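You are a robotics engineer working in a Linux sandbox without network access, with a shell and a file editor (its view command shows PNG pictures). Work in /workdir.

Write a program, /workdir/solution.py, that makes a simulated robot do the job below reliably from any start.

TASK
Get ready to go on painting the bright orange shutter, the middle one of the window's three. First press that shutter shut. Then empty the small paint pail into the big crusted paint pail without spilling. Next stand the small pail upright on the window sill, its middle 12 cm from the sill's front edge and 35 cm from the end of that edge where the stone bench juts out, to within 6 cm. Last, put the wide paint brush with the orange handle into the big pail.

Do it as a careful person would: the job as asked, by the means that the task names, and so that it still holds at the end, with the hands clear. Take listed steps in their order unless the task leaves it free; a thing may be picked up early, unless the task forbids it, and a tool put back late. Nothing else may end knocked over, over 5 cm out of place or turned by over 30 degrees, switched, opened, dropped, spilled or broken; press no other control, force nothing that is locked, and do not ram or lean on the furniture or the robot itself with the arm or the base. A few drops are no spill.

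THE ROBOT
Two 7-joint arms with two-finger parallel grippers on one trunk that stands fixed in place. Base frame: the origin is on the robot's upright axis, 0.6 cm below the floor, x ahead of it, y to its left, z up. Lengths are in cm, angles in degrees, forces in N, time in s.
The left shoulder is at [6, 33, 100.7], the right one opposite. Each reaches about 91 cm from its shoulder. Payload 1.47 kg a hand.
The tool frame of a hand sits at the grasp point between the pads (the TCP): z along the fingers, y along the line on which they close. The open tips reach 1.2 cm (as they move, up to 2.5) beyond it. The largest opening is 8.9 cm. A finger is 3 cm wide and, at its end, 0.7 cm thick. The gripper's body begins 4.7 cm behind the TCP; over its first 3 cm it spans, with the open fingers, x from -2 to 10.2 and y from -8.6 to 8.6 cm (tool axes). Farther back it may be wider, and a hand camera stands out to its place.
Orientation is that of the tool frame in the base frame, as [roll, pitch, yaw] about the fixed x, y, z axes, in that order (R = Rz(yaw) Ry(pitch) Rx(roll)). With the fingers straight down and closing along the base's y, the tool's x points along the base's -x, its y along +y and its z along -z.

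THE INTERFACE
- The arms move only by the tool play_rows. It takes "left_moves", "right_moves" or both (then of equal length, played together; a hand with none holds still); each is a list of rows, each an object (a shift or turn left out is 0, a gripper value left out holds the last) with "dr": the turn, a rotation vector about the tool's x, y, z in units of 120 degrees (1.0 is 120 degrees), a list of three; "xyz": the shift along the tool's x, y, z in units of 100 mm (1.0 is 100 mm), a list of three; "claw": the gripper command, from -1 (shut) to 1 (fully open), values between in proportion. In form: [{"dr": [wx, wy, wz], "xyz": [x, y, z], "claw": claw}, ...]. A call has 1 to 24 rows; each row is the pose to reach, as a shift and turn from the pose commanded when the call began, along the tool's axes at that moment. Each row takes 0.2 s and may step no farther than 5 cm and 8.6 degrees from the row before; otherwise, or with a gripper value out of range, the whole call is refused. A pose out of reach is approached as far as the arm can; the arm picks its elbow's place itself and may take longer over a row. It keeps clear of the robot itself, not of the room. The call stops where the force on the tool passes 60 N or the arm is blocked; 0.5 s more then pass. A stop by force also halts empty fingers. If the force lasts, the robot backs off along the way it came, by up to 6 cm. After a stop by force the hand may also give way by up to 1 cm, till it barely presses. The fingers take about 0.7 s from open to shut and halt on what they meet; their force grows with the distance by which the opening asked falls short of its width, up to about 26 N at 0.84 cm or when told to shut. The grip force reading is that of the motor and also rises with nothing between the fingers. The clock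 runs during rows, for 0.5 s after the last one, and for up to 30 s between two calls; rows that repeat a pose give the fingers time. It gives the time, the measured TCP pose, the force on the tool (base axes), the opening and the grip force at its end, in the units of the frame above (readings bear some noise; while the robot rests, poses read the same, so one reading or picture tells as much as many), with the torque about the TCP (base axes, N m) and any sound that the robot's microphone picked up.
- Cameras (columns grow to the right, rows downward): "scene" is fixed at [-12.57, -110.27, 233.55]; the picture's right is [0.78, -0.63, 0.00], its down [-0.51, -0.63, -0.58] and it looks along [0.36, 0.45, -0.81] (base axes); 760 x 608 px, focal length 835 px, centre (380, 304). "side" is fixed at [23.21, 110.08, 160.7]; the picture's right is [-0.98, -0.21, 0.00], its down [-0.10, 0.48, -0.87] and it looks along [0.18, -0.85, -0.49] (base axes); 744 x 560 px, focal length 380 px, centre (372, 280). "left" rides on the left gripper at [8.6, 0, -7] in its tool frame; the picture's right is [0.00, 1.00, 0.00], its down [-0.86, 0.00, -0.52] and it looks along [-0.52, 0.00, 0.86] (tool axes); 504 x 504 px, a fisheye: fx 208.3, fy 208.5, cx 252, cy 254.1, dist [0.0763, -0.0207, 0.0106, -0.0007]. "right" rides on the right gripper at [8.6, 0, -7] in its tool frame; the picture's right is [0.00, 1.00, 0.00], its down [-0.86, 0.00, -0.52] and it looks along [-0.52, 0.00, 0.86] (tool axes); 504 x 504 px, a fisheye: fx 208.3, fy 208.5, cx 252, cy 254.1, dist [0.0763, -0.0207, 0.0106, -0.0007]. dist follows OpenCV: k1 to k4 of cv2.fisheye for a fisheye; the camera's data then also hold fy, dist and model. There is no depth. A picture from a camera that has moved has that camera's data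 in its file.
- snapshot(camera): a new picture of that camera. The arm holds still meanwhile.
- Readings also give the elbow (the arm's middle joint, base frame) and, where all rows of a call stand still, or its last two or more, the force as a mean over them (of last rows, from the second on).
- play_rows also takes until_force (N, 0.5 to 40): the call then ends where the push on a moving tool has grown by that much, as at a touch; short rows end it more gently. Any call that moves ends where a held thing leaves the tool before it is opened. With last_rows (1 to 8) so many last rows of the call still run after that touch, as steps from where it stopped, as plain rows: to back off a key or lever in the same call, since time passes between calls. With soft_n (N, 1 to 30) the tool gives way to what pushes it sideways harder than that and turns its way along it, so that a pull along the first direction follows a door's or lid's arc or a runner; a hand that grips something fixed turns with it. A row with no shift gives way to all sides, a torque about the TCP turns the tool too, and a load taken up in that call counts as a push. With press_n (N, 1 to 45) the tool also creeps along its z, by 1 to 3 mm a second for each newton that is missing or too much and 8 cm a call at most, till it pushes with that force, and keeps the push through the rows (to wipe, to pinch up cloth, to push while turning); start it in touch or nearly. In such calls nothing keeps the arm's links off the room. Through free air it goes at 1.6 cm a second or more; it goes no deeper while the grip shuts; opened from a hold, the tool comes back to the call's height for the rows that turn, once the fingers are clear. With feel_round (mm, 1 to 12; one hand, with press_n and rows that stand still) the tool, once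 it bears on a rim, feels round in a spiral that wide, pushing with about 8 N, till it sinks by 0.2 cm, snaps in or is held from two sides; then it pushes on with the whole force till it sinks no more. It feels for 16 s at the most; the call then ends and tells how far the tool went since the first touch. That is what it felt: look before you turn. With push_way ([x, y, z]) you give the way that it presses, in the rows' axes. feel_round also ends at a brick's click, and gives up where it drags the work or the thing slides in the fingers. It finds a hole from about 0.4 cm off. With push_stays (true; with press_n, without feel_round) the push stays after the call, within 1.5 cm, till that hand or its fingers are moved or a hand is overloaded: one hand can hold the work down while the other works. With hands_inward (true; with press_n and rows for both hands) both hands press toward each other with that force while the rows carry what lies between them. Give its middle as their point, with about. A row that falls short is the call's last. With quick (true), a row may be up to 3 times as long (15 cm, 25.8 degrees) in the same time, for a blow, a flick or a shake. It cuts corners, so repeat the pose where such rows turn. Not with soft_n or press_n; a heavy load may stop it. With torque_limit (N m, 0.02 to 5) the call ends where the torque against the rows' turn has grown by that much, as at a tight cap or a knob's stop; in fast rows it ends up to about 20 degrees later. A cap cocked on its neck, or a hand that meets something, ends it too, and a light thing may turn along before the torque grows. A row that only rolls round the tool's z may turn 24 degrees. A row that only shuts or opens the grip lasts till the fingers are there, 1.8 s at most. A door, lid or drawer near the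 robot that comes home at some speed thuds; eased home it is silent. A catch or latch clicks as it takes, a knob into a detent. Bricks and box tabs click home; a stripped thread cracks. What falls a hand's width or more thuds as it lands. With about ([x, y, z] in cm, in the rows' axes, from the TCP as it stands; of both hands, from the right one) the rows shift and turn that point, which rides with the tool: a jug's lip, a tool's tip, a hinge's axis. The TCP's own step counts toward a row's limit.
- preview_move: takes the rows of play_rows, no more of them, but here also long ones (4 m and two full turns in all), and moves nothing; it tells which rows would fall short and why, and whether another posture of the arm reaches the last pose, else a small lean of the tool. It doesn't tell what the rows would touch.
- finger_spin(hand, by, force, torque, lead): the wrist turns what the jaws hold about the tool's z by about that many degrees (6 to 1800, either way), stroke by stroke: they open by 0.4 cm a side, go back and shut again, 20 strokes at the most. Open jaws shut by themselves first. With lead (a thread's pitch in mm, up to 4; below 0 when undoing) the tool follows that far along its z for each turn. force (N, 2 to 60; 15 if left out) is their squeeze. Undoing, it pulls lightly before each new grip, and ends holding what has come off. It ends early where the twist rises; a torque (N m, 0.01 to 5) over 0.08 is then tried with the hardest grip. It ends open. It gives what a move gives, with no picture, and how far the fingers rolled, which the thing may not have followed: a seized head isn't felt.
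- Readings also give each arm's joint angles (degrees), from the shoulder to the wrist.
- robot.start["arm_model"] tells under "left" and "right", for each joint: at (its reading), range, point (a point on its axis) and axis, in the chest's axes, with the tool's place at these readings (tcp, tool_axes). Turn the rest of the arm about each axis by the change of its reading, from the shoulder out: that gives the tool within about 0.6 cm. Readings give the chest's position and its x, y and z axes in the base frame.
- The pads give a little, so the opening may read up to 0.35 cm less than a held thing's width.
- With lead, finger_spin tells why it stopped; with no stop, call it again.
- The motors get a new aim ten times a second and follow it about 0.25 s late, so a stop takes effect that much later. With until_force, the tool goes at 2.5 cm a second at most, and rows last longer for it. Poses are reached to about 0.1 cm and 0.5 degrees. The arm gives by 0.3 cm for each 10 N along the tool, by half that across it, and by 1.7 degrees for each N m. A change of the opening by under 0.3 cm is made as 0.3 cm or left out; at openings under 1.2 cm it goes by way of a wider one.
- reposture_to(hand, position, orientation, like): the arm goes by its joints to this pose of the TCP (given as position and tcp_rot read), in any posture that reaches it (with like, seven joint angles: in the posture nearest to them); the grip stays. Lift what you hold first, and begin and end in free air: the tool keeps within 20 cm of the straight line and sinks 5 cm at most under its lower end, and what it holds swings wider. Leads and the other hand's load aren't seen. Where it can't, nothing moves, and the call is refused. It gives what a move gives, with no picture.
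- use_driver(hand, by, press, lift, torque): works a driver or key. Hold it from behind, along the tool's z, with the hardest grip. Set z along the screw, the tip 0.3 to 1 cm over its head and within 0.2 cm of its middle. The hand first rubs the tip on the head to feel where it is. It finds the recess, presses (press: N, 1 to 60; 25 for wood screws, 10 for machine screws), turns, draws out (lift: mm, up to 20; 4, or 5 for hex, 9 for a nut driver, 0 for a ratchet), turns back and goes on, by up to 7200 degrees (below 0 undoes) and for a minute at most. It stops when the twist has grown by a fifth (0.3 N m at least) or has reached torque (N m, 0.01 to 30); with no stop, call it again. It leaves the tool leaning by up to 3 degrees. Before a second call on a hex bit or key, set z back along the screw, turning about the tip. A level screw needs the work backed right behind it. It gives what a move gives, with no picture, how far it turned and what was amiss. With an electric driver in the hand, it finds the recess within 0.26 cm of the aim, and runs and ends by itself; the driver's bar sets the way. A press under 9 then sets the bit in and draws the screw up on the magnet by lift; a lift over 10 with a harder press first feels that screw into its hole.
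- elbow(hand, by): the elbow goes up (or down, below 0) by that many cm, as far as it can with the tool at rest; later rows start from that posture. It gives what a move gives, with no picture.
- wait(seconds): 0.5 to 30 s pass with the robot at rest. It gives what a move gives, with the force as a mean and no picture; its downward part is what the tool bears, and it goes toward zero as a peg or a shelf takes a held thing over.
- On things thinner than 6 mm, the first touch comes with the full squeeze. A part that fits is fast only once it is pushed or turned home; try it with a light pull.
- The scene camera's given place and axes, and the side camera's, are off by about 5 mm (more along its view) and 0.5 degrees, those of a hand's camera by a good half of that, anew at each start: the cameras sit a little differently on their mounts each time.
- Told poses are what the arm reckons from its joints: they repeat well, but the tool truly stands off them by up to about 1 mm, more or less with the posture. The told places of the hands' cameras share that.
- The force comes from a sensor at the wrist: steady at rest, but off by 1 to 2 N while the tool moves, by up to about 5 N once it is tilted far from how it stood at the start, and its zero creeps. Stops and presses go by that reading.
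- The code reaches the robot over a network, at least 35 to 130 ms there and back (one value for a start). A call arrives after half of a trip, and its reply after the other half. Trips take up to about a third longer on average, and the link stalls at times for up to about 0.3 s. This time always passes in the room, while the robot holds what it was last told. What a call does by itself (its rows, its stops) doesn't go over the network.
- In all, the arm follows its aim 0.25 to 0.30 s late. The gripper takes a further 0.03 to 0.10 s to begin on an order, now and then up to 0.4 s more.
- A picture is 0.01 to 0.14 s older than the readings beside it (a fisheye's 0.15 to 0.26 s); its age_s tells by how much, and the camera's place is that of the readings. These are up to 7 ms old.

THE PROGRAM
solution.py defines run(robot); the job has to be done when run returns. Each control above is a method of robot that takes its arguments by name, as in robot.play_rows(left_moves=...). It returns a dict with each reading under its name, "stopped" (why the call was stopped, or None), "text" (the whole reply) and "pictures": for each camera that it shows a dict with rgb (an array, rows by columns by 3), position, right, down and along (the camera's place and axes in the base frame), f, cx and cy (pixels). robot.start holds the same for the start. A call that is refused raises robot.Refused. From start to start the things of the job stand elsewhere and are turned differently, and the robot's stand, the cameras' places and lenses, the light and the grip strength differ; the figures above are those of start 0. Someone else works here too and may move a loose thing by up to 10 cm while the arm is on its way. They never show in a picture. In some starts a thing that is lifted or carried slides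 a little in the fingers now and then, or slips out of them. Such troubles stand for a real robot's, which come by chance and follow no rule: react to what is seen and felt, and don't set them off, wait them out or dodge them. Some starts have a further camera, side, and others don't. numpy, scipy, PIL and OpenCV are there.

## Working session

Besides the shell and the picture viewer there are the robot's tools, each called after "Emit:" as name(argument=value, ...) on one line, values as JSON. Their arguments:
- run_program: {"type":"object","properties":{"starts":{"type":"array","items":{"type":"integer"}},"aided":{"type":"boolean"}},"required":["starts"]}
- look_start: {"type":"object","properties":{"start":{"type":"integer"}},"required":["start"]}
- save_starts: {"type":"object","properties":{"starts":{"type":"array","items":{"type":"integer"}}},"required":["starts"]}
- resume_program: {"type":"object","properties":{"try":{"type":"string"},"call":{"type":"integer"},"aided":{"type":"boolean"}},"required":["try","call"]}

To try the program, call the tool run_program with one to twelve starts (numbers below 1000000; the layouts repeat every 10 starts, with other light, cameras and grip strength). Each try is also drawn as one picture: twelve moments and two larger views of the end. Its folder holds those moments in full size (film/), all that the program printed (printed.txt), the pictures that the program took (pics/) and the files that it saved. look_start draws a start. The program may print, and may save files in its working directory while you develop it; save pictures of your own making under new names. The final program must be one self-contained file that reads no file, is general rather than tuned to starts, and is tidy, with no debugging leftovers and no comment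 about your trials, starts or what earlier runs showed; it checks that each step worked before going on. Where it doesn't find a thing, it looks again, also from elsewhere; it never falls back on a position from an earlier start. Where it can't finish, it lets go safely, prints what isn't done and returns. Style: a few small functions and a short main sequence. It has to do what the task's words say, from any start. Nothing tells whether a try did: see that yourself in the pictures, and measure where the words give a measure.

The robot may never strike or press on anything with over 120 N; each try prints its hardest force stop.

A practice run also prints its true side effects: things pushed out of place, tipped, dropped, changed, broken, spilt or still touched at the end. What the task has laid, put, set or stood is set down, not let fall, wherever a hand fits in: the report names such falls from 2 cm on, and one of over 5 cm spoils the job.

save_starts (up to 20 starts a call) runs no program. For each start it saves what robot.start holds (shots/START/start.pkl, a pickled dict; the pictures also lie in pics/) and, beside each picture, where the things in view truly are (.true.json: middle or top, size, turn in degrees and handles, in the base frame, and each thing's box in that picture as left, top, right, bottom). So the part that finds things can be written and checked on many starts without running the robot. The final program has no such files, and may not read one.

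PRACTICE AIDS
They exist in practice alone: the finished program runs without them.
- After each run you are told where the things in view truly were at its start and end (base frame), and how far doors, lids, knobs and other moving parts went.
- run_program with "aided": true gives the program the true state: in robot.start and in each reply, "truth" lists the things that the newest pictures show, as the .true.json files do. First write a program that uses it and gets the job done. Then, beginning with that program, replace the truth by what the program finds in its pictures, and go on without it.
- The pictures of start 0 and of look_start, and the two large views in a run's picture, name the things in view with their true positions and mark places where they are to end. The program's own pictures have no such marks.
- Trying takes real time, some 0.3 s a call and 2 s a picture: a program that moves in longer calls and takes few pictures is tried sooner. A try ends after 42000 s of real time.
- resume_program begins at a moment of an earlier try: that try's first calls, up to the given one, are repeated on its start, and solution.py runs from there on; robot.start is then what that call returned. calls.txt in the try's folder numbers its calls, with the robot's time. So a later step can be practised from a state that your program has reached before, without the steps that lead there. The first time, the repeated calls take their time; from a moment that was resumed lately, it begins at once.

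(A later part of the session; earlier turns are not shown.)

View /workdir/v/scene_a.png

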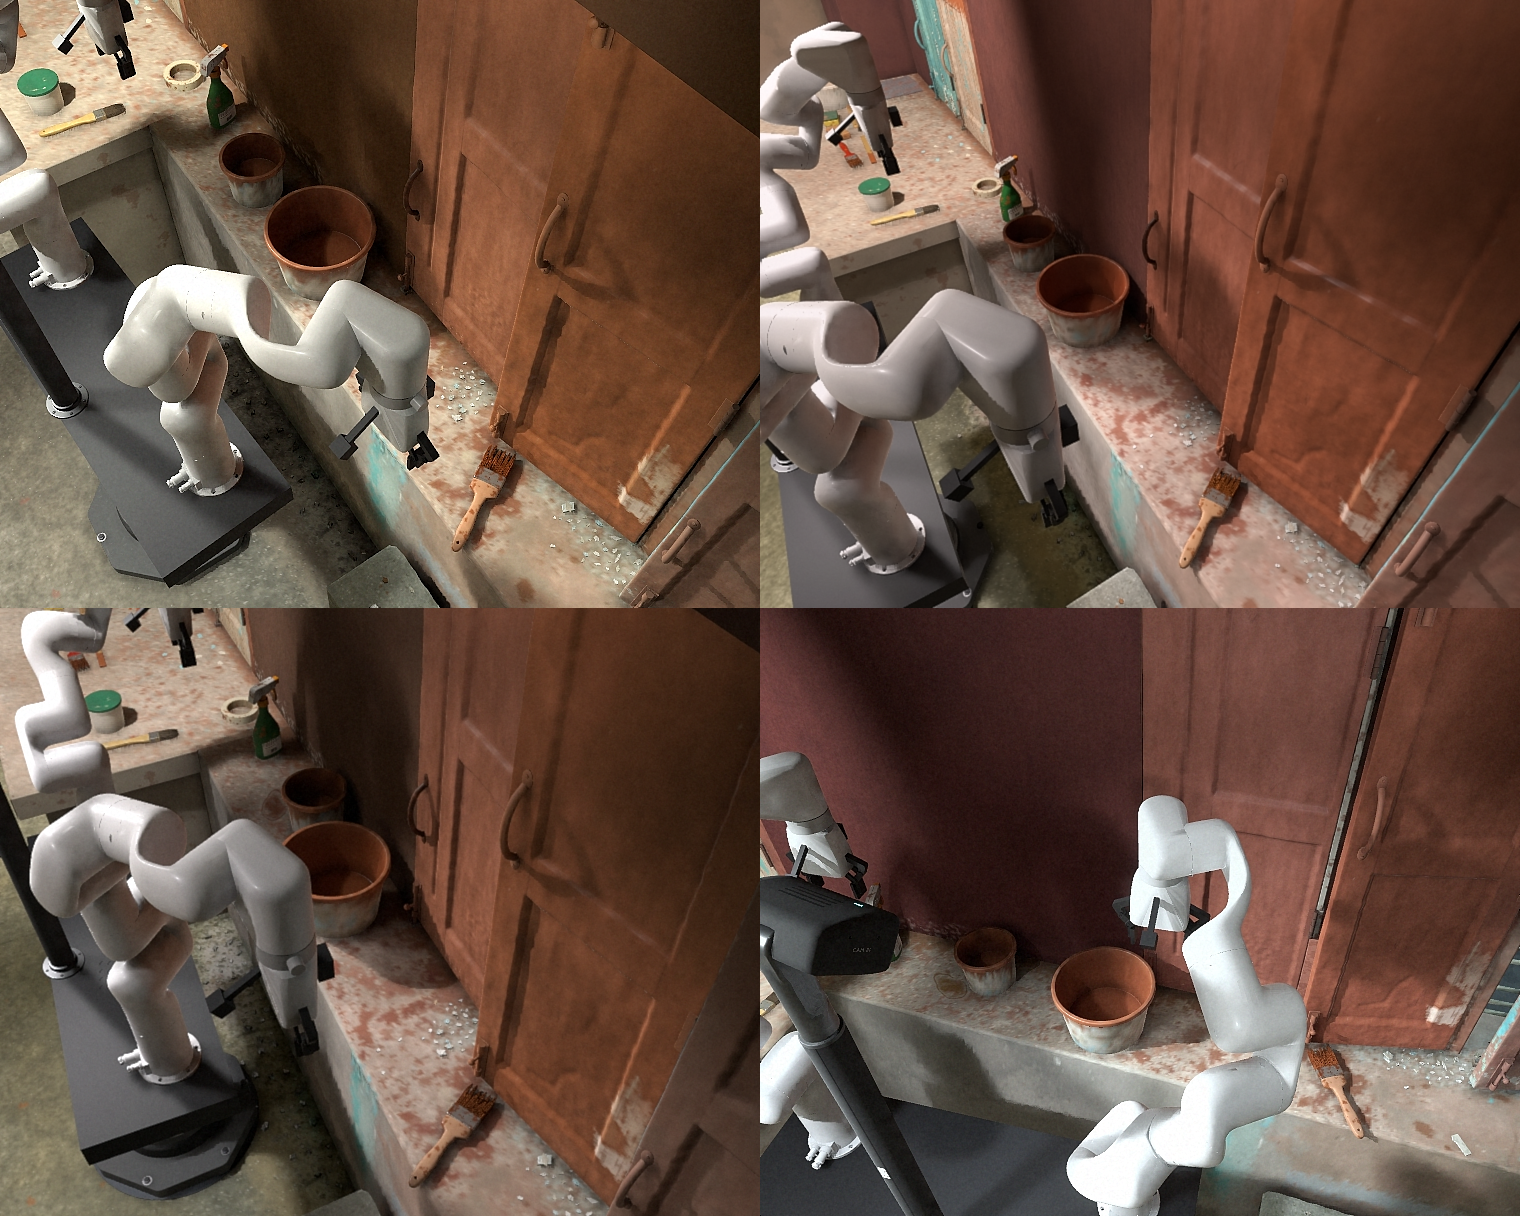

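View /workdir/v/scene_b.png

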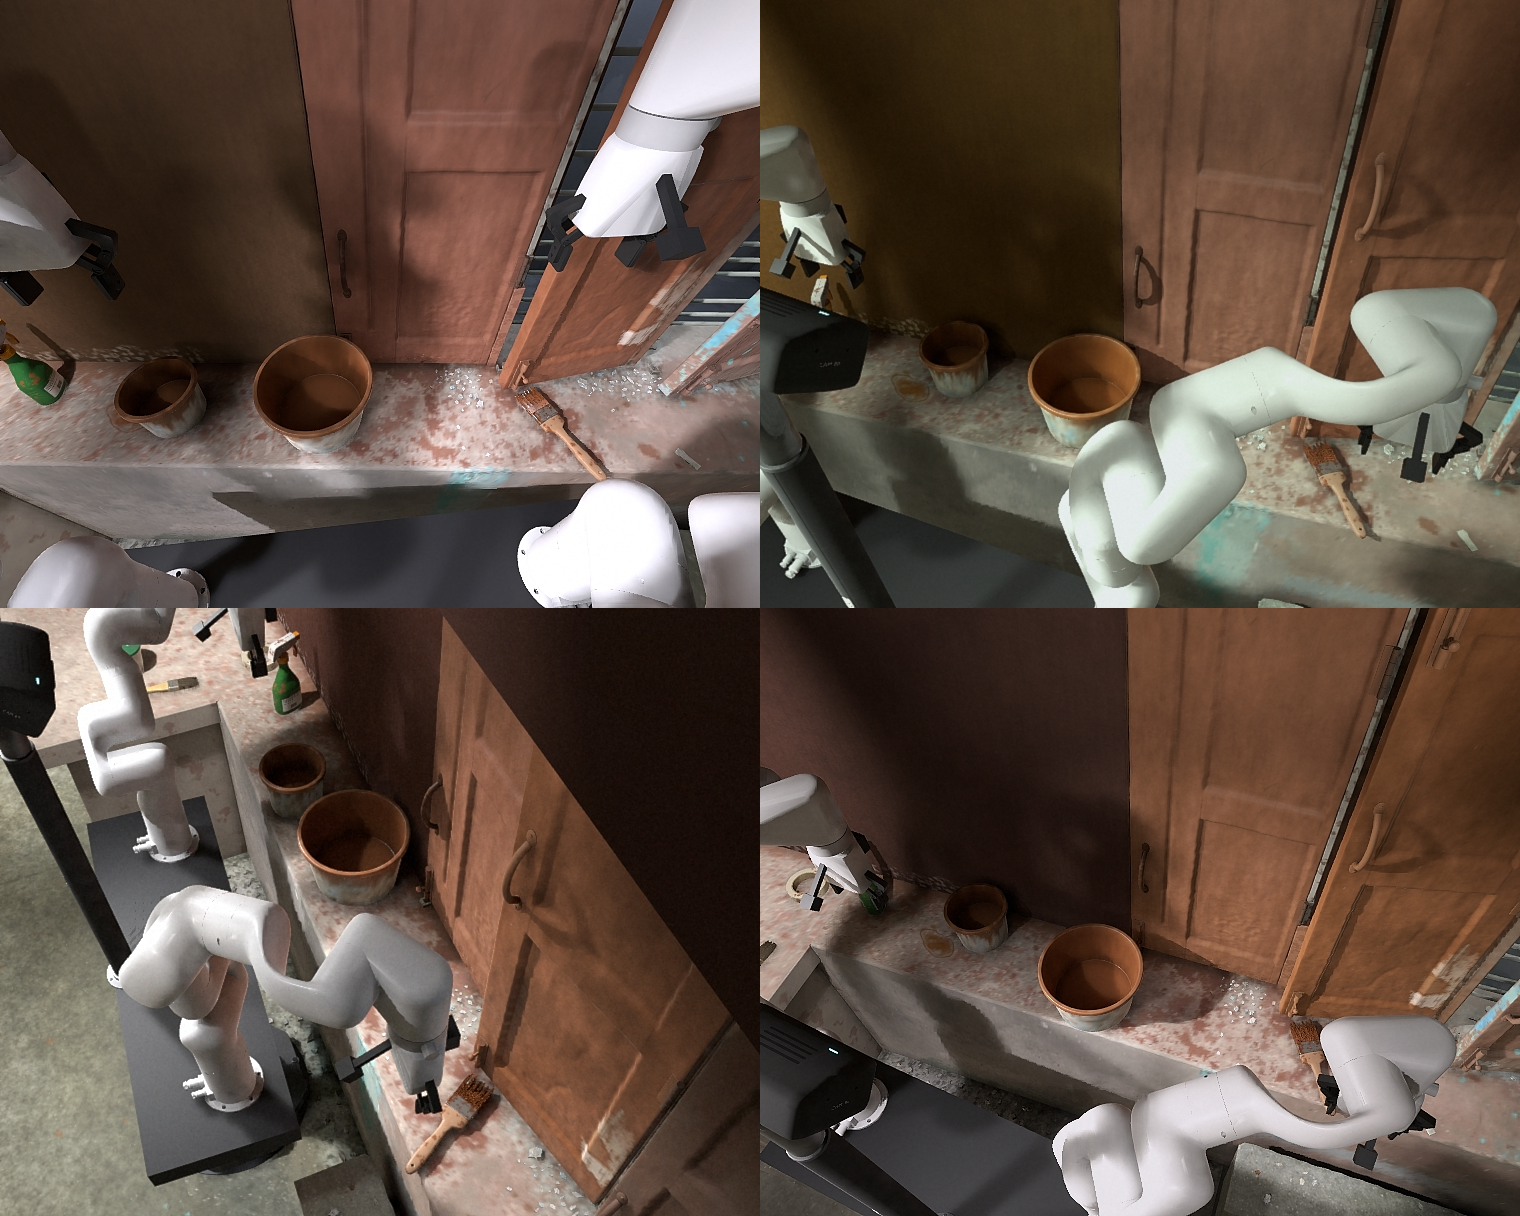

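```bash
cd /workdir; python3 -c "
from PIL import Image
for name,cam in (('l','left'),('r','right')):
    W=Image.new('RGB',(504*4,504*3))
    for i,s in enumerate(range(12)):
        im=Image.open(f'shots/{s}/pics/000_{cam}.png'); W.paste(im,((i%4)*504,(i//4)*504))
    W.save(f'v/hand_{name}.png')
"
cat > room.py <<'E'
import pickle, json, sys, glob, numpy as np
def truth(s):
    T={}
    for f in glob.glob(f'shots/{s}/pics/*.true.json'):
        for t in json.load(open(f))['things']: T[t['name']]=t
    return T
if __name__=='__main__':
  for s in range(20):
    T=truth(s)
    top=np.array(T['wide window sill']['top']); piv=np.array(T['orange shutter']['pivot'])
    d=top[:2]-piv[:2]; 
    ang=np.degrees(np.arctan2(d[1],d[0]))
    yaw=ang-95.7+0  # start 0: yaw -4 -> 
    yaw=ang-95.9
    a=np.radians(yaw); R=np.array([[np.cos(a),-np.sin(a)],[np.sin(a),np.cos(a)]])
    f=lambda p: np.round(R.T@(np.array(p[:2])-top[:2]),1)
    print(s,'yaw %.2f'%yaw,T['wide window sill']['yaw'],'robot',f([0,0]),'small',f(T['small paint pail']['centre']),'big',f(T['crusted paint pail']['centre']),'brush',f(T['wide paint brush']['centre']),round(T['wide paint brush']['yaw']-yaw,1),'piv',f(piv),'c',f(T['orange shutter']['centre']),'h',f(T['orange shutter']['handles'][0]),T['orange shutter']['now'], top[2], list(set(T)-{'wide window sill','small paint pail','crusted paint pail','wide paint brush','orange shutter'}))
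E
python3 room.py
```

```text
0 yaw -4.16 -94.0 robot [-55.3 -38.5] small [-0.3 -6.6] big [  0.  -38.6] brush [  -7.3 -107.8] 28.2 piv [  13.6 -131.4] c [  10.9 -113.2] h [  2.9 -99.4] 13.0 72.6 []
1 yaw 2.72 -88.0 robot [-67.9 -43.6] small [ 0.7 -5. ] big [  1.2 -40.7] brush [  -7.3 -107.9] 27.3 piv [  13.6 -131.4] c [  11.  -113.3] h [  3.  -99.5] 13.0 73.0 []
2 yaw 2.81 -87.0 robot [-52.5 -35.8] small [  5.6 -13.6] big [ -1.3 -42.9] brush [  -7.3 -107.9] 28.2 piv [  13.6 -131.4] c [  11.1 -113.2] h [  3.  -99.5] 13.0 71.6 []
3 yaw -3.47 -94.0 robot [-53.3 -35.1] small [  4.1 -11.3] big [ -1.7 -47.4] brush [  -7.3 -107.8] 27.5 piv [  13.6 -131.4] c [  11.  -113.2] h [  2.9 -99.4] 13.0 71.3 ['dull red shutter']
4 yaw -5.99 -96.0 robot [-41.1 -63. ] small [ -0.7 -13.4] big [ -0.8 -49.6] brush [  -7.3 -107.7] 28.0 piv [  13.6 -131.3] c [  11.1 -113.2] h [  3.  -99.4] 13.0 71.0 ['dull red shutter']
5 yaw 5.41 -85.0 robot [-54.  -37.1] small [  4.6 -12.3] big [  0.5 -47.3] brush [  -7.3 -107.8] 27.6 piv [  13.6 -131.4] c [  11.  -113.1] h [  2.9 -99.4] 13.0 71.0 []
6 yaw 3.73 -87.0 robot [-45.7 -49.8] small [ -4.5 -12.8] big [  1.  -40.9] brush [  -7.3 -107.9] 27.3 piv [  13.6 -131.5] c [  11.  -113.3] h [  2.9 -99.5] 13.0 71.3 []
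7 yaw 5.46 -85.0 robot [-57.1 -39. ] small [  5.3 -12.1] big [ -4.1 -48.6] brush [  -7.4 -107.8] 27.5 piv [  13.6 -131.3] c [  11.  -113.2] h [  3.  -99.3] 13.0 72.8 []
8 yaw -5.42 -96.0 robot [-41.4 -55.6] small [-0.6 -7.3] big [ -2.9 -39.3] brush [  -7.3 -107.9] 27.4 piv [  13.6 -131.4] c [  11.  -113.2] h [  2.9 -99.5] 13.0 71.6 ['dull red shutter']
9 yaw 0.10 -90.0 robot [-49.5 -31.9] small [ 5.4 -9.9] big [  1.6 -39.1] brush [  -7.3 -107.8] 27.9 piv [  13.6 -131.3] c [  11.  -113.1] h [  3.  -99.4] 13.0 72.3 ['dull red shutter']
10 yaw -4.16 -94.0 robot [-55.3 -38.5] small [-0.3 -6.6] big [  0.  -38.6] brush [  -7.3 -107.8] 28.2 piv [  13.6 -131.4] c [  10.9 -113.2] h [  2.9 -99.4] 13.0 72.6 []
11 yaw 2.72 -88.0 robot [-67.9 -43.6] small [ 0.7 -5. ] big [  1.2 -40.7] brush [  -7.3 -107.9] 27.3 piv [  13.6 -131.4] c [  11.  -113.3] h [  3.  -99.5] 13.0 73.0 []
12 yaw 2.81 -87.0 robot [-52.5 -35.8] small [  5.6 -13.6] big [ -1.3 -42.9] brush [  -7.3 -107.9] 28.2 piv [  13.6 -131.4] c [  11.1 -113.2] h [  3.  -99.5] 13.0 71.6 []
13 yaw -3.47 -94.0 robot [-53.3 -35.1] small [  4.1 -11.3] big [ -1.7 -47.4] brush [  -7.3 -107.8] 27.5 piv [  13.6 -131.4] c [  11.  -113.2] h [  2.9 -99.4] 13.0 71.3 ['dull red shutter']
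14 yaw -5.99 -96.0 robot [-41.1 -63. ] small [ -0.7 -13.4] big [ -0.8 -49.6] brush [  -7.3 -107.7] 28.0 piv [  13.6 -131.3] c [  11.1 -113.2] h [  3.  -99.4] 13.0 71.0 ['dull red shutter']
15 yaw 5.41 -85.0 robot [-54.  -37.1] small [  4.6 -12.3] big [  0.5 -47.3] brush [  -7.3 -107.8] 27.6 piv [  13.6 -131.4] c [  11.  -113.1] h [  2.9 -99.4] 13.0 71.0 []
16 yaw 3.73 -87.0 robot [-45.7 -49.8] small [ -4.5 -12.8] big [  1.  -40.9] brush [  -7.3 -107.9] 27.3 piv [  13.6 -131.5] c [  11.  -113.3] h [  2.9 -99.5] 13.0 71.3 []
17 yaw 5.46 -85.0 robot [-57.1 -39. ] small [  5.3 -12.1] big [ -4.1 -48.6] brush [  -7.4 -107.8] 27.5 piv [  13.6 -131.3] c [  11.  -113.2] h [  3.  -99.3] 13.0 72.8 []Traceback (most recent call last):
  File "/workdir/room.py", line 10, in <module>
    top=np.array(T['wide window sill']['top']); piv=np.array(T['orange shutter']['pivot'])
                 ~^^^^^^^^^^^^^^^^^^^^
KeyError: 'wide window sill'
```

View /workdir/v/hand_l.png

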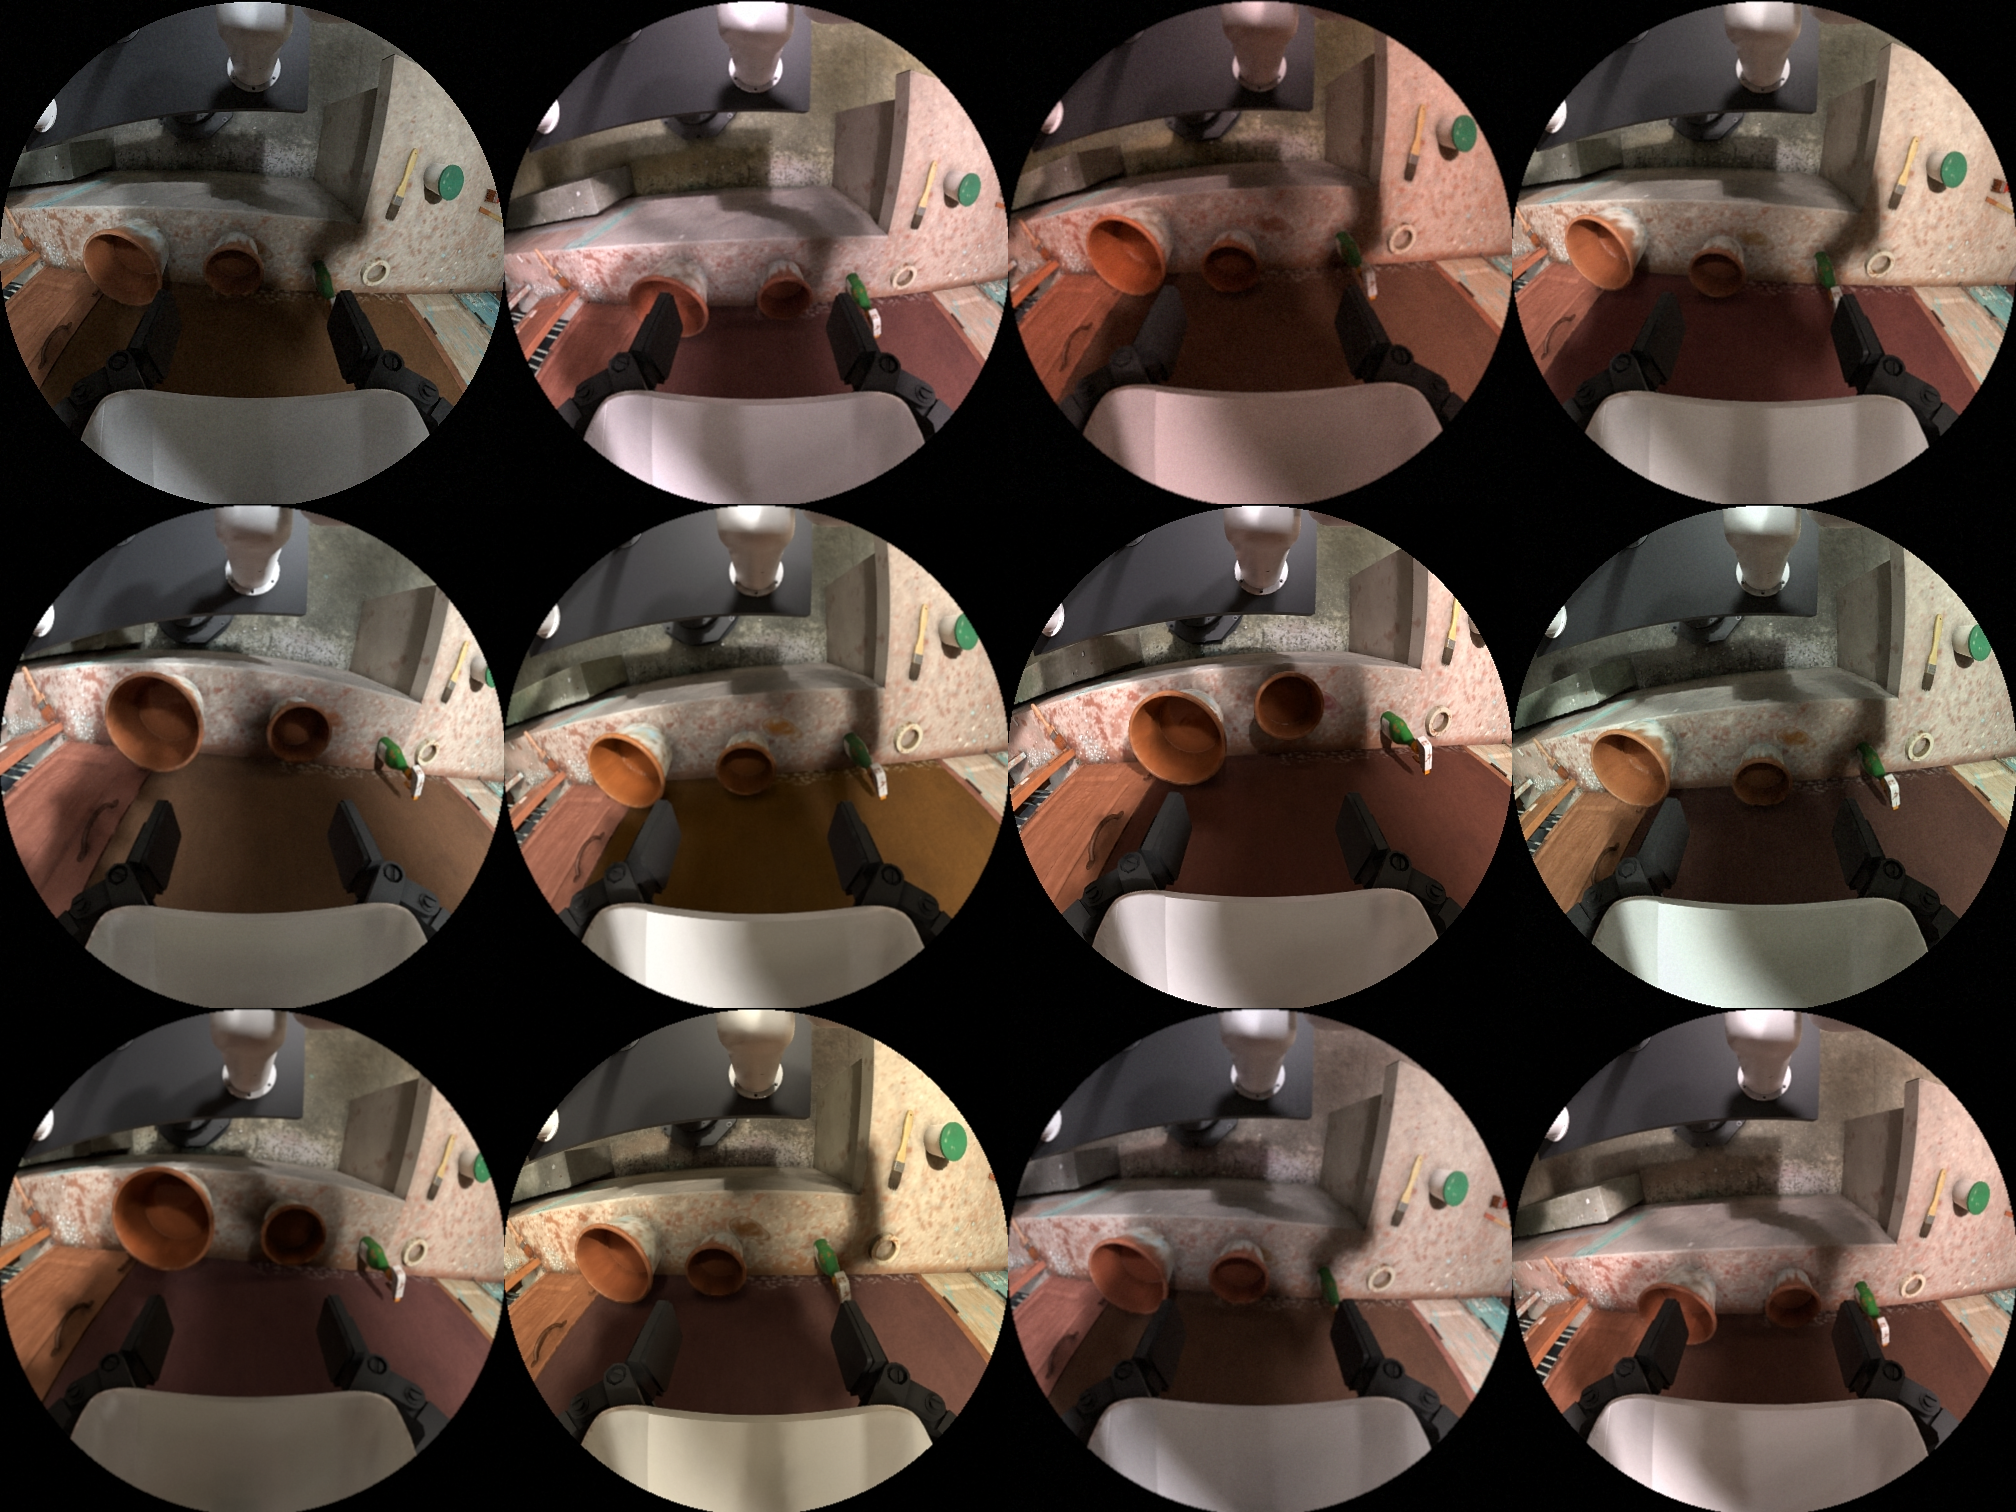

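View /workdir/v/hand_r.png

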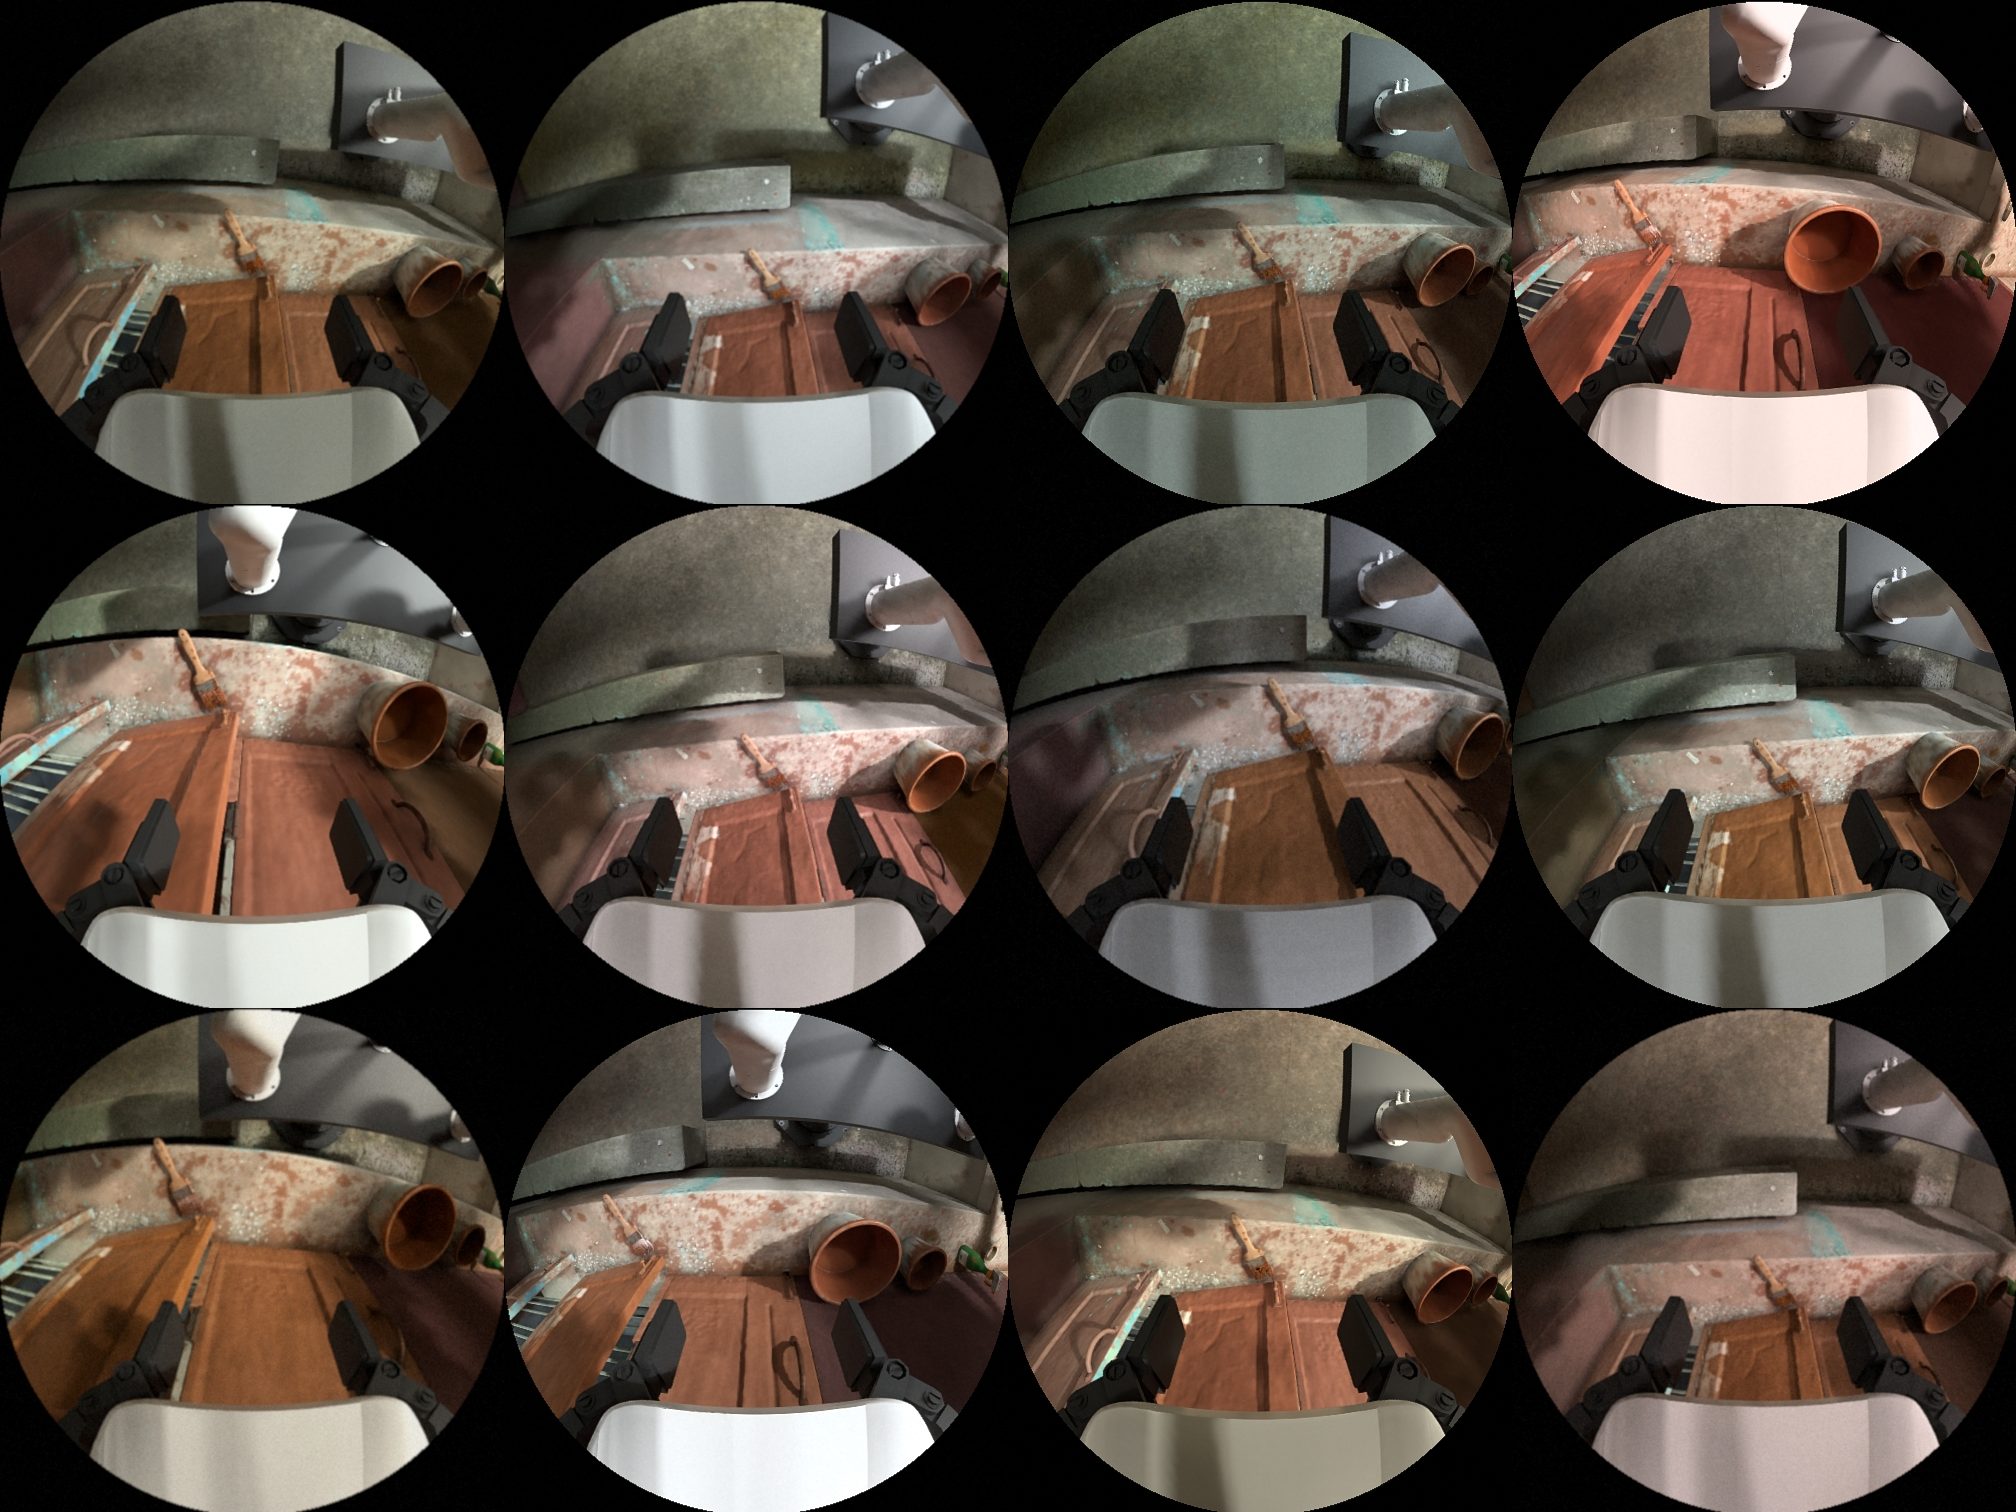

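```bash
cd /workdir; cat > kin.py <<'E'
import pickle, numpy as np
from scipy.spatial.transform import Rotation as Rot
M=pickle.load(open('/workdir/shots/0/start.pkl','rb'))['arm_model']
CH=np.array([0,0,100.7])
def rod(a,t):
    K=np.array([[0,-a[2],a[1]],[a[2],0,-a[0]],[-a[1],a[0],0]]); return np.eye(3)+np.sin(t)*K+(1-np.cos(t))*K@K
def fk(h,q):
    m=M[h]; R=np.eye(3); t=np.zeros(3); P=[];A=[]
    for i in range(7):
        a=np.array(m['axis'][i]); a=a/np.linalg.norm(a); p=np.array(m['point'][i])
        P.append(R@p+t+CH); A.append(R@a)
        Ri=rod(a,np.radians(q[i]-m['at'][i])); t=R@(p-Ri@p)+t; R=R@Ri
    return R@np.array(m['tcp'])+t+CH, R@np.array(m['tool_axes']).T, np.array(P), np.array(A)
def ik(h,p,Rg,q0,it=60):
    q=np.array(q0,float); rg=np.array(M[h]['range'])
    for _ in range(it):
        x,R,P,A=fk(h,q)
        e=np.r_[p-x,20*Rot.from_matrix(Rg@R.T).as_rotvec()]
        if np.linalg.norm(e)<0.02: break
        J=np.vstack([np.cross(A,x-P).T,20*A.T])
        n=np.linalg.norm(e); 
        if n>5: e=e*5/n
        dq=J.T@np.linalg.solve(J@J.T+1.0*np.eye(6),e)
        q=np.clip(q+np.degrees(dq),rg[:,0]+2,rg[:,1]-2)
    x,R,P,A=fk(h,q)
    return q,np.linalg.norm(np.r_[p-x,20*Rot.from_matrix(Rg@R.T).as_rotvec()])
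E
cat > t1.py <<'E'
from kin import *
from room import truth
Z=np.array([0,0,1.])
def az(a): a=np.radians(a); return np.array([np.cos(a),np.sin(a),0])
for s in range(10):
    T=truth(s); yaw=T['wide window sill']['yaw']+90
    big=np.array(T['crusted paint pail']['centre']); big[2]+=8
    sm=np.array(T['small paint pail']['centre']); sm[2]+=6.25
    for phi in (90,105,120):
        d=az(phi+yaw); ax=np.cross(Z,d)
        # grasp opposite the lip
        R0=np.column_stack([np.cross(d,-Z),d,-Z]); R0=rod(ax,np.radians(-8))@R0
        g=-d*7.8-Z*2
        q,e=ik('left',sm+g,R0,M['left']['at'],200); out=[(round(e,1),int(q[3]))]
        for t,off in ((0,22),(20,14),(35,6),(50,2),(70,0),(90,0),(110,0)):
            Rt=rod(ax,np.radians(t)); lip=big+d*off+Z*max(3, 14.5*np.cos(np.radians(t))-1.5*np.sin(np.radians(t))+1)
            q,e=ik('left',lip+Rt@(g-d*8.35),Rt@R0,q,200); out.append((round(e,1),int(q[3])))
        print(s,phi,[(float(a),b) for a,b in out],np.round(q))
E
python3 t1.py
```

```text
0 90 [(0.0, 107), (0.0, 68), (0.0, 65), (0.0, 67), (0.0, 79), (0.0, 97), (0.0, 109), (0.0, 115)] [ 133. -114.  -77.  115.  -29.   31. -159.]
0 105 [(0.0, 101), (0.0, 70), (0.0, 68), (0.0, 69), (0.0, 83), (0.0, 103), (0.0, 117), (0.0, 126)] [ 130. -114.  -85.  126.  -57.    9. -138.]
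0 120 [(0.0, 95), (0.0, 71), (0.0, 71), (0.0, 71), (0.0, 85), (0.0, 105), (0.0, 119), (0.0, 126)] [ 154.  -44. -130.  127.  -55.  -64.  -93.]
1 90 [(0.0, 85), (12.4, 31), (15.5, 26), (14.9, 28), (0.0, 44), (0.0, 71), (0.0, 83), (0.0, 88)] [ 138. -111.  -68.   88.  -24.   48. -164.]
1 105 [(0.0, 75), (10.8, 33), (12.7, 30), (12.6, 32), (0.0, 53), (0.0, 81), (0.0, 97), (0.0, 106)] [ 130. -114.  -74.  107.  -38.   24. -156.]
1 120 [(0.0, 65), (9.6, 35), (10.4, 34), (10.9, 35), (0.0, 58), (0.0, 86), (0.0, 101), (0.0, 111)] [ 129. -111.  -84.  112.  -79.    1. -119.]
2 90 [(0.0, 103), (0.0, 80), (0.0, 78), (0.0, 79), (0.0, 91), (0.0, 108), (0.0, 121), (0.0, 129)] [ 127. -114.  -85.  130.  -40.   15. -153.]
2 105 [(0.0, 97), (0.0, 81), (0.0, 81), (0.0, 81), (0.0, 93), (0.0, 112), (0.0, 123), (0.0, 128)] [ 140.  -60. -115.  129.  -70.  -49.  -97.]
2 120 [(0.0, 91), (0.0, 82), (0.0, 82), (0.0, 82), (0.0, 95), (0.0, 111), (0.0, 132), (0.0, 138)] [ 166.  -34. -136.  139.  -36.  -77. -100.]
3 90 [(0.0, 98), (16.2, 62), (16.8, 61), (17.9, 62), (10.0, 72), (0.0, 91), (0.0, 106), (0.0, 115)] [ 147. -114.  -80.  116.  -39.   17. -156.]
3 105 [(0.0, 91), (15.6, 63), (16.1, 62), (17.7, 64), (9.3, 74), (0.0, 94), (0.0, 103), (0.0, 105)] [ 150. -105.  -89.  105. -133.   -8.  -60.]
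3 120 [(0.0, 84), (15.3, 63), (15.9, 64), (17.8, 65), (9.3, 75), (0.0, 94), (0.0, 106), (0.7, 117)] [ 148. -114.  -81.  117. -173.   16.  -29.]
4 90 [(0.0, 139), (0.0, 117), (0.0, 115), (0.0, 116), (0.0, 123), (0.0, 135), (0.0, 142), (0.0, 145)] [  91. -114.  -90.  146.  -19.   40. -163.]
4 105 [(0.0, 133), (0.0, 118), (0.0, 117), (0.0, 118), (0.0, 126), (0.0, 140), (0.0, 150), (0.0, 159)] [  82. -114.  -98.  159.  -34.   21. -156.]
4 120 [(0.0, 128), (0.0, 120), (0.0, 118), (0.0, 119), (0.0, 128), (0.0, 142), (0.0, 150), (0.0, 151)] [  90. -101. -103.  152. -130.   -9.  -66.]
5 90 [(0.0, 108), (0.1, 70), (0.0, 68), (0.0, 69), (0.0, 82), (0.0, 100), (0.0, 113), (0.0, 123)] [ 131. -114.  -84.  123.  -37.   16. -156.]
5 105 [(0.0, 102), (0.0, 71), (0.0, 71), (0.0, 71), (0.0, 84), (0.0, 104), (0.0, 114), (0.0, 120)] [ 146.  -60. -120.  121.  -70.  -51.  -93.]
5 120 [(0.0, 96), (0.0, 72), (0.0, 72), (0.0, 72), (0.0, 86), (0.0, 103), (0.0, 115), (0.5, 124)] [ 131. -114.  -84.  125. -173.   17.  -28.]
6 90 [(0.0, 148), (0.0, 112), (0.0, 110), (0.0, 111), (0.0, 119), (0.0, 131), (0.0, 139), (0.0, 144)] [  90. -114.  -89.  144.  -21.   35. -162.]
6 105 [(0.0, 143), (0.0, 114), (0.0, 112), (0.0, 113), (0.0, 122), (0.0, 136), (0.0, 147), (0.0, 156)] [  83. -114.  -97.  157.  -43.   15. -150.]
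6 120 [(0.0, 138), (0.0, 115), (0.0, 114), (0.0, 114), (0.0, 124), (0.0, 138), (0.0, 142), (0.0, 146)] [  89. -106.  -96.  146. -155.   -3.  -39.]
7 90 [(0.0, 101), (0.0, 72), (0.0, 71), (0.0, 72), (0.0, 84), (0.0, 103), (0.0, 117), (0.0, 126)] [ 129. -114.  -83.  126.  -44.   15. -149.]
7 105 [(0.0, 94), (0.0, 74), (0.0, 73), (0.0, 74), (0.0, 87), (0.0, 107), (0.0, 118), (0.0, 125)] [ 144.  -55. -118.  125.  -67.  -53.  -93.]
7 120 [(0.0, 87), (0.0, 75), (0.0, 75), (0.0, 75), (0.0, 88), (0.0, 106), (0.0, 119), (0.0, 128)] [ 129. -114.  -83.  129. -173.   19.  -27.]
8 90 [(0.0, 139), (0.0, 122), (0.0, 119), (0.0, 121), (0.0, 128), (0.0, 139), (0.0, 145), (0.0, 147)] [  84. -114.  -89.  148.  -16.   46. -163.]
8 105 [(0.0, 133), (0.0, 123), (0.0, 121), (0.0, 123), (0.0, 131), (0.0, 145), (0.0, 154), (0.0, 161)] [  72. -114.  -97.  162.  -28.   28. -158.]
8 120 [(0.0, 128), (0.0, 124), (0.0, 123), (0.0, 124), (0.0, 133), (0.0, 148), (0.0, 158), (0.0, 170)] [  67. -114. -111.  170.  -68.   12. -134.]
9 90 [(0.0, 107), (0.1, 74), (0.0, 73), (0.0, 74), (0.0, 86), (0.0, 104), (0.0, 117), (0.0, 126)] [ 132. -114.  -83.  126.  -39.   17. -153.]
9 105 [(0.0, 101), (0.0, 76), (0.0, 75), (0.0, 76), (0.0, 89), (0.0, 108), (0.0, 120), (0.0, 125)] [ 142.  -66. -111.  125.  -74.  -43.  -96.]
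9 120 [(0.0, 95), (0.0, 77), (0.0, 77), (0.0, 77), (0.0, 90), (0.0, 108), (0.0, 131), (0.0, 137)] [ 153.  -47. -118.  138.  -38.  -66. -113.]
```

```bash
cd /workdir; mkdir -p dev; cat > dev/lib.py <<'E'
import numpy as np, cv2
from scipy.spatial.transform import Rotation as Rot, Slerp

UP = np.array([0.0, 0.0, 1.0])
def unit(v): v=np.asarray(v,float); return v/np.linalg.norm(v)
def turn(axis, deg): return Rot.from_rotvec(unit(axis)*np.radians(deg)).as_matrix()
def heading(deg): return np.array([np.cos(np.radians(deg)), np.sin(np.radians(deg)), 0.0])
def frame(z, y):
    z=unit(z); y=unit(y-z*np.dot(y,z)); return np.column_stack([np.cross(y,z),y,z])
def angle(Ra,Rb): return np.degrees(Rot.from_matrix(Ra.T@Rb).magnitude())

class Rig:
    def __init__(s, robot):
        s.robot=robot; s.last=robot.start; s.truth={}; s.note(robot.start)
    def note(s, r):
        if 'left_position' in r: s.last=r
        t=r.get('truth')
        if t:
            if isinstance(t,dict): t=t.get('things',t)
            for x in t: s.truth[x['name']]=x
        return r
    def pose(s,h):
        return np.array(s.last[h+'_position'],float), Rot.from_euler('xyz',s.last[h+'_tcp_rot'],degrees=True).as_matrix()
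    def rows(s,h,poses,claw=None):
        p0,R0=s.pose(h); out=[]
        for p,R in poses:
            r={'xyz':(R0.T@(p-p0)/10).tolist(),'dr':(np.degrees(Rot.from_matrix(R0.T@R).as_rotvec())/120).tolist()}
            if claw is not None: r['claw']=claw
            out.append(r)
        return out
    def play(s,h,poses,claw=None,**kw):
        return s.note(s.robot.play_rows(**{h+'_moves':s.rows(h,poses,claw)},**kw))
    def move(s,h,p,R=None,step=4.0,deg=7.0,claw=None,ease=False,**kw):
        p0,R0=s.pose(h)
        if R is None: R=R0
        p=np.asarray(p,float)
        k=1.5 if ease else 1
        n=max(1,int(np.ceil(k*max(np.linalg.norm(p-p0)/step,angle(R0,R)/deg))))
        t=np.arange(1,n+1)/n
        if ease: t=t*t*(3-2*t)
        w=Rot.from_matrix(R0.T@R).as_rotvec()
        return s.path(h,[(p0+(p-p0)*u,R0@Rot.from_rotvec(w*u).as_matrix()) for u in t],claw,**kw)
    def path(s,h,poses,claw=None,**kw):
        for i in range(0,len(poses),24):
            r=s.play(h,poses[i:i+24],claw,**kw)
            if r['stopped']: break
        return r
    def grip(s,h,claw,n=2):
        return s.note(s.robot.play_rows(**{h+'_moves':[{'claw':claw}]*n}))
    def snap(s,cam):
        r=s.note(s.robot.snapshot(camera=cam)); return r['pictures'][cam]
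    def show(s,tag,h):
        r=s.last
        print(tag,'t',r['time'],r[h+'_position'],r[h+'_tcp_rot'],'F',r[h+'_ft_force'],'T',r[h+'_torque'],'w',r[h+'_grip_width'],r[h+'_gripper_force'],'q',r[h+'_joint angles'],'stop',r['stopped'],{k:v for k,v in r.items() if 'sound' in k or 'mean' in k})
E
cat > dev/e1.py <<'E'
def run(robot):
    g=Rig(robot); T=g.truth
    print(robot.start.get('truth'))
    top=np.array(T['wide window sill']['top']); piv=np.array(T['orange shutter']['pivot'])
    d=top-piv; yaw=np.degrees(np.arctan2(d[1],d[0]))-95.9
    ex,ey=heading(yaw),heading(yaw+90)
    W=lambda x,y,z: top+ex*x+ey*y+UP*z
    D=frame(-UP,ey)
    h='right'
    R=turn(ey,-45)@D
    r=g.move(h,W(-18,-103,38),R,claw=1); print(r['text']); print(r.keys()); print(r['pictures'].keys()); g.snap(h)
    print(robot.preview_move(right_moves=[{'xyz':[0,0,2]},{'xyz':[0,0,8]}]))
    r=g.move(h,W(-6,-101,32),R,claw=-1); g.show('pre',h)
    r=g.move(h,W(10,-101,32),R,step=1,until_force=3); g.show('touch',h); print(r['text'])
    for i in range(14):
        p,_=g.pose(h)
        r=g.move(h,p+ex*0.8,R,step=0.4,until_force=35); g.show('push',h); print((g.pose(h)[0]-top)@ex, [l for l in r['text'].split('\n') if 'sound' in l])
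        if np.linalg.norm(r['right_ft_force'])>40 or r['stopped']: print(r['text']); break
    g.snap('scene'); print(T['orange shutter'])
    g.move(h,W(-18,-103,38),R,claw=1); g.snap(h);  print(T['orange shutter'])
    g.move(h,W(-8,-108,22),D,claw=1); g.snap(h)
    h='left'
    sm=np.array(T['small paint pail']['centre']); sm[2]=T['small paint pail']['foot_top_z'][1]
    g.move(h,sm+UP*16,D); g.snap(h)
    d=ey; ax=np.cross(UP,d); R=turn(ax,-8)@D
    P=sm-d*7.6-UP*2.5
    g.move(h,P-R[:,2]*8,R,claw=0); g.snap(h); g.show('above',h)
    g.move(h,P,R,step=1,until_force=8); g.snap(h); g.show('at',h)
    g.grip(h,-1); g.show('gripped',h); g.snap(h)
    g.move(h,P+UP*5,R,step=1); g.note(robot.wait(seconds=1)); g.show('lifted',h); g.snap(h); g.snap('side'); print(T['small paint pail'])
    g.note(robot.wait(seconds=4)); g.show('lifted',h); g.snap(h); print(T['small paint pail'])
    g.move(h,P,R,step=0.5); g.grip(h,0); g.move(h,P-R[:,2]*8,R)
E
cat dev/lib.py dev/e1.py > solution.py
```

```text
(no output)
```

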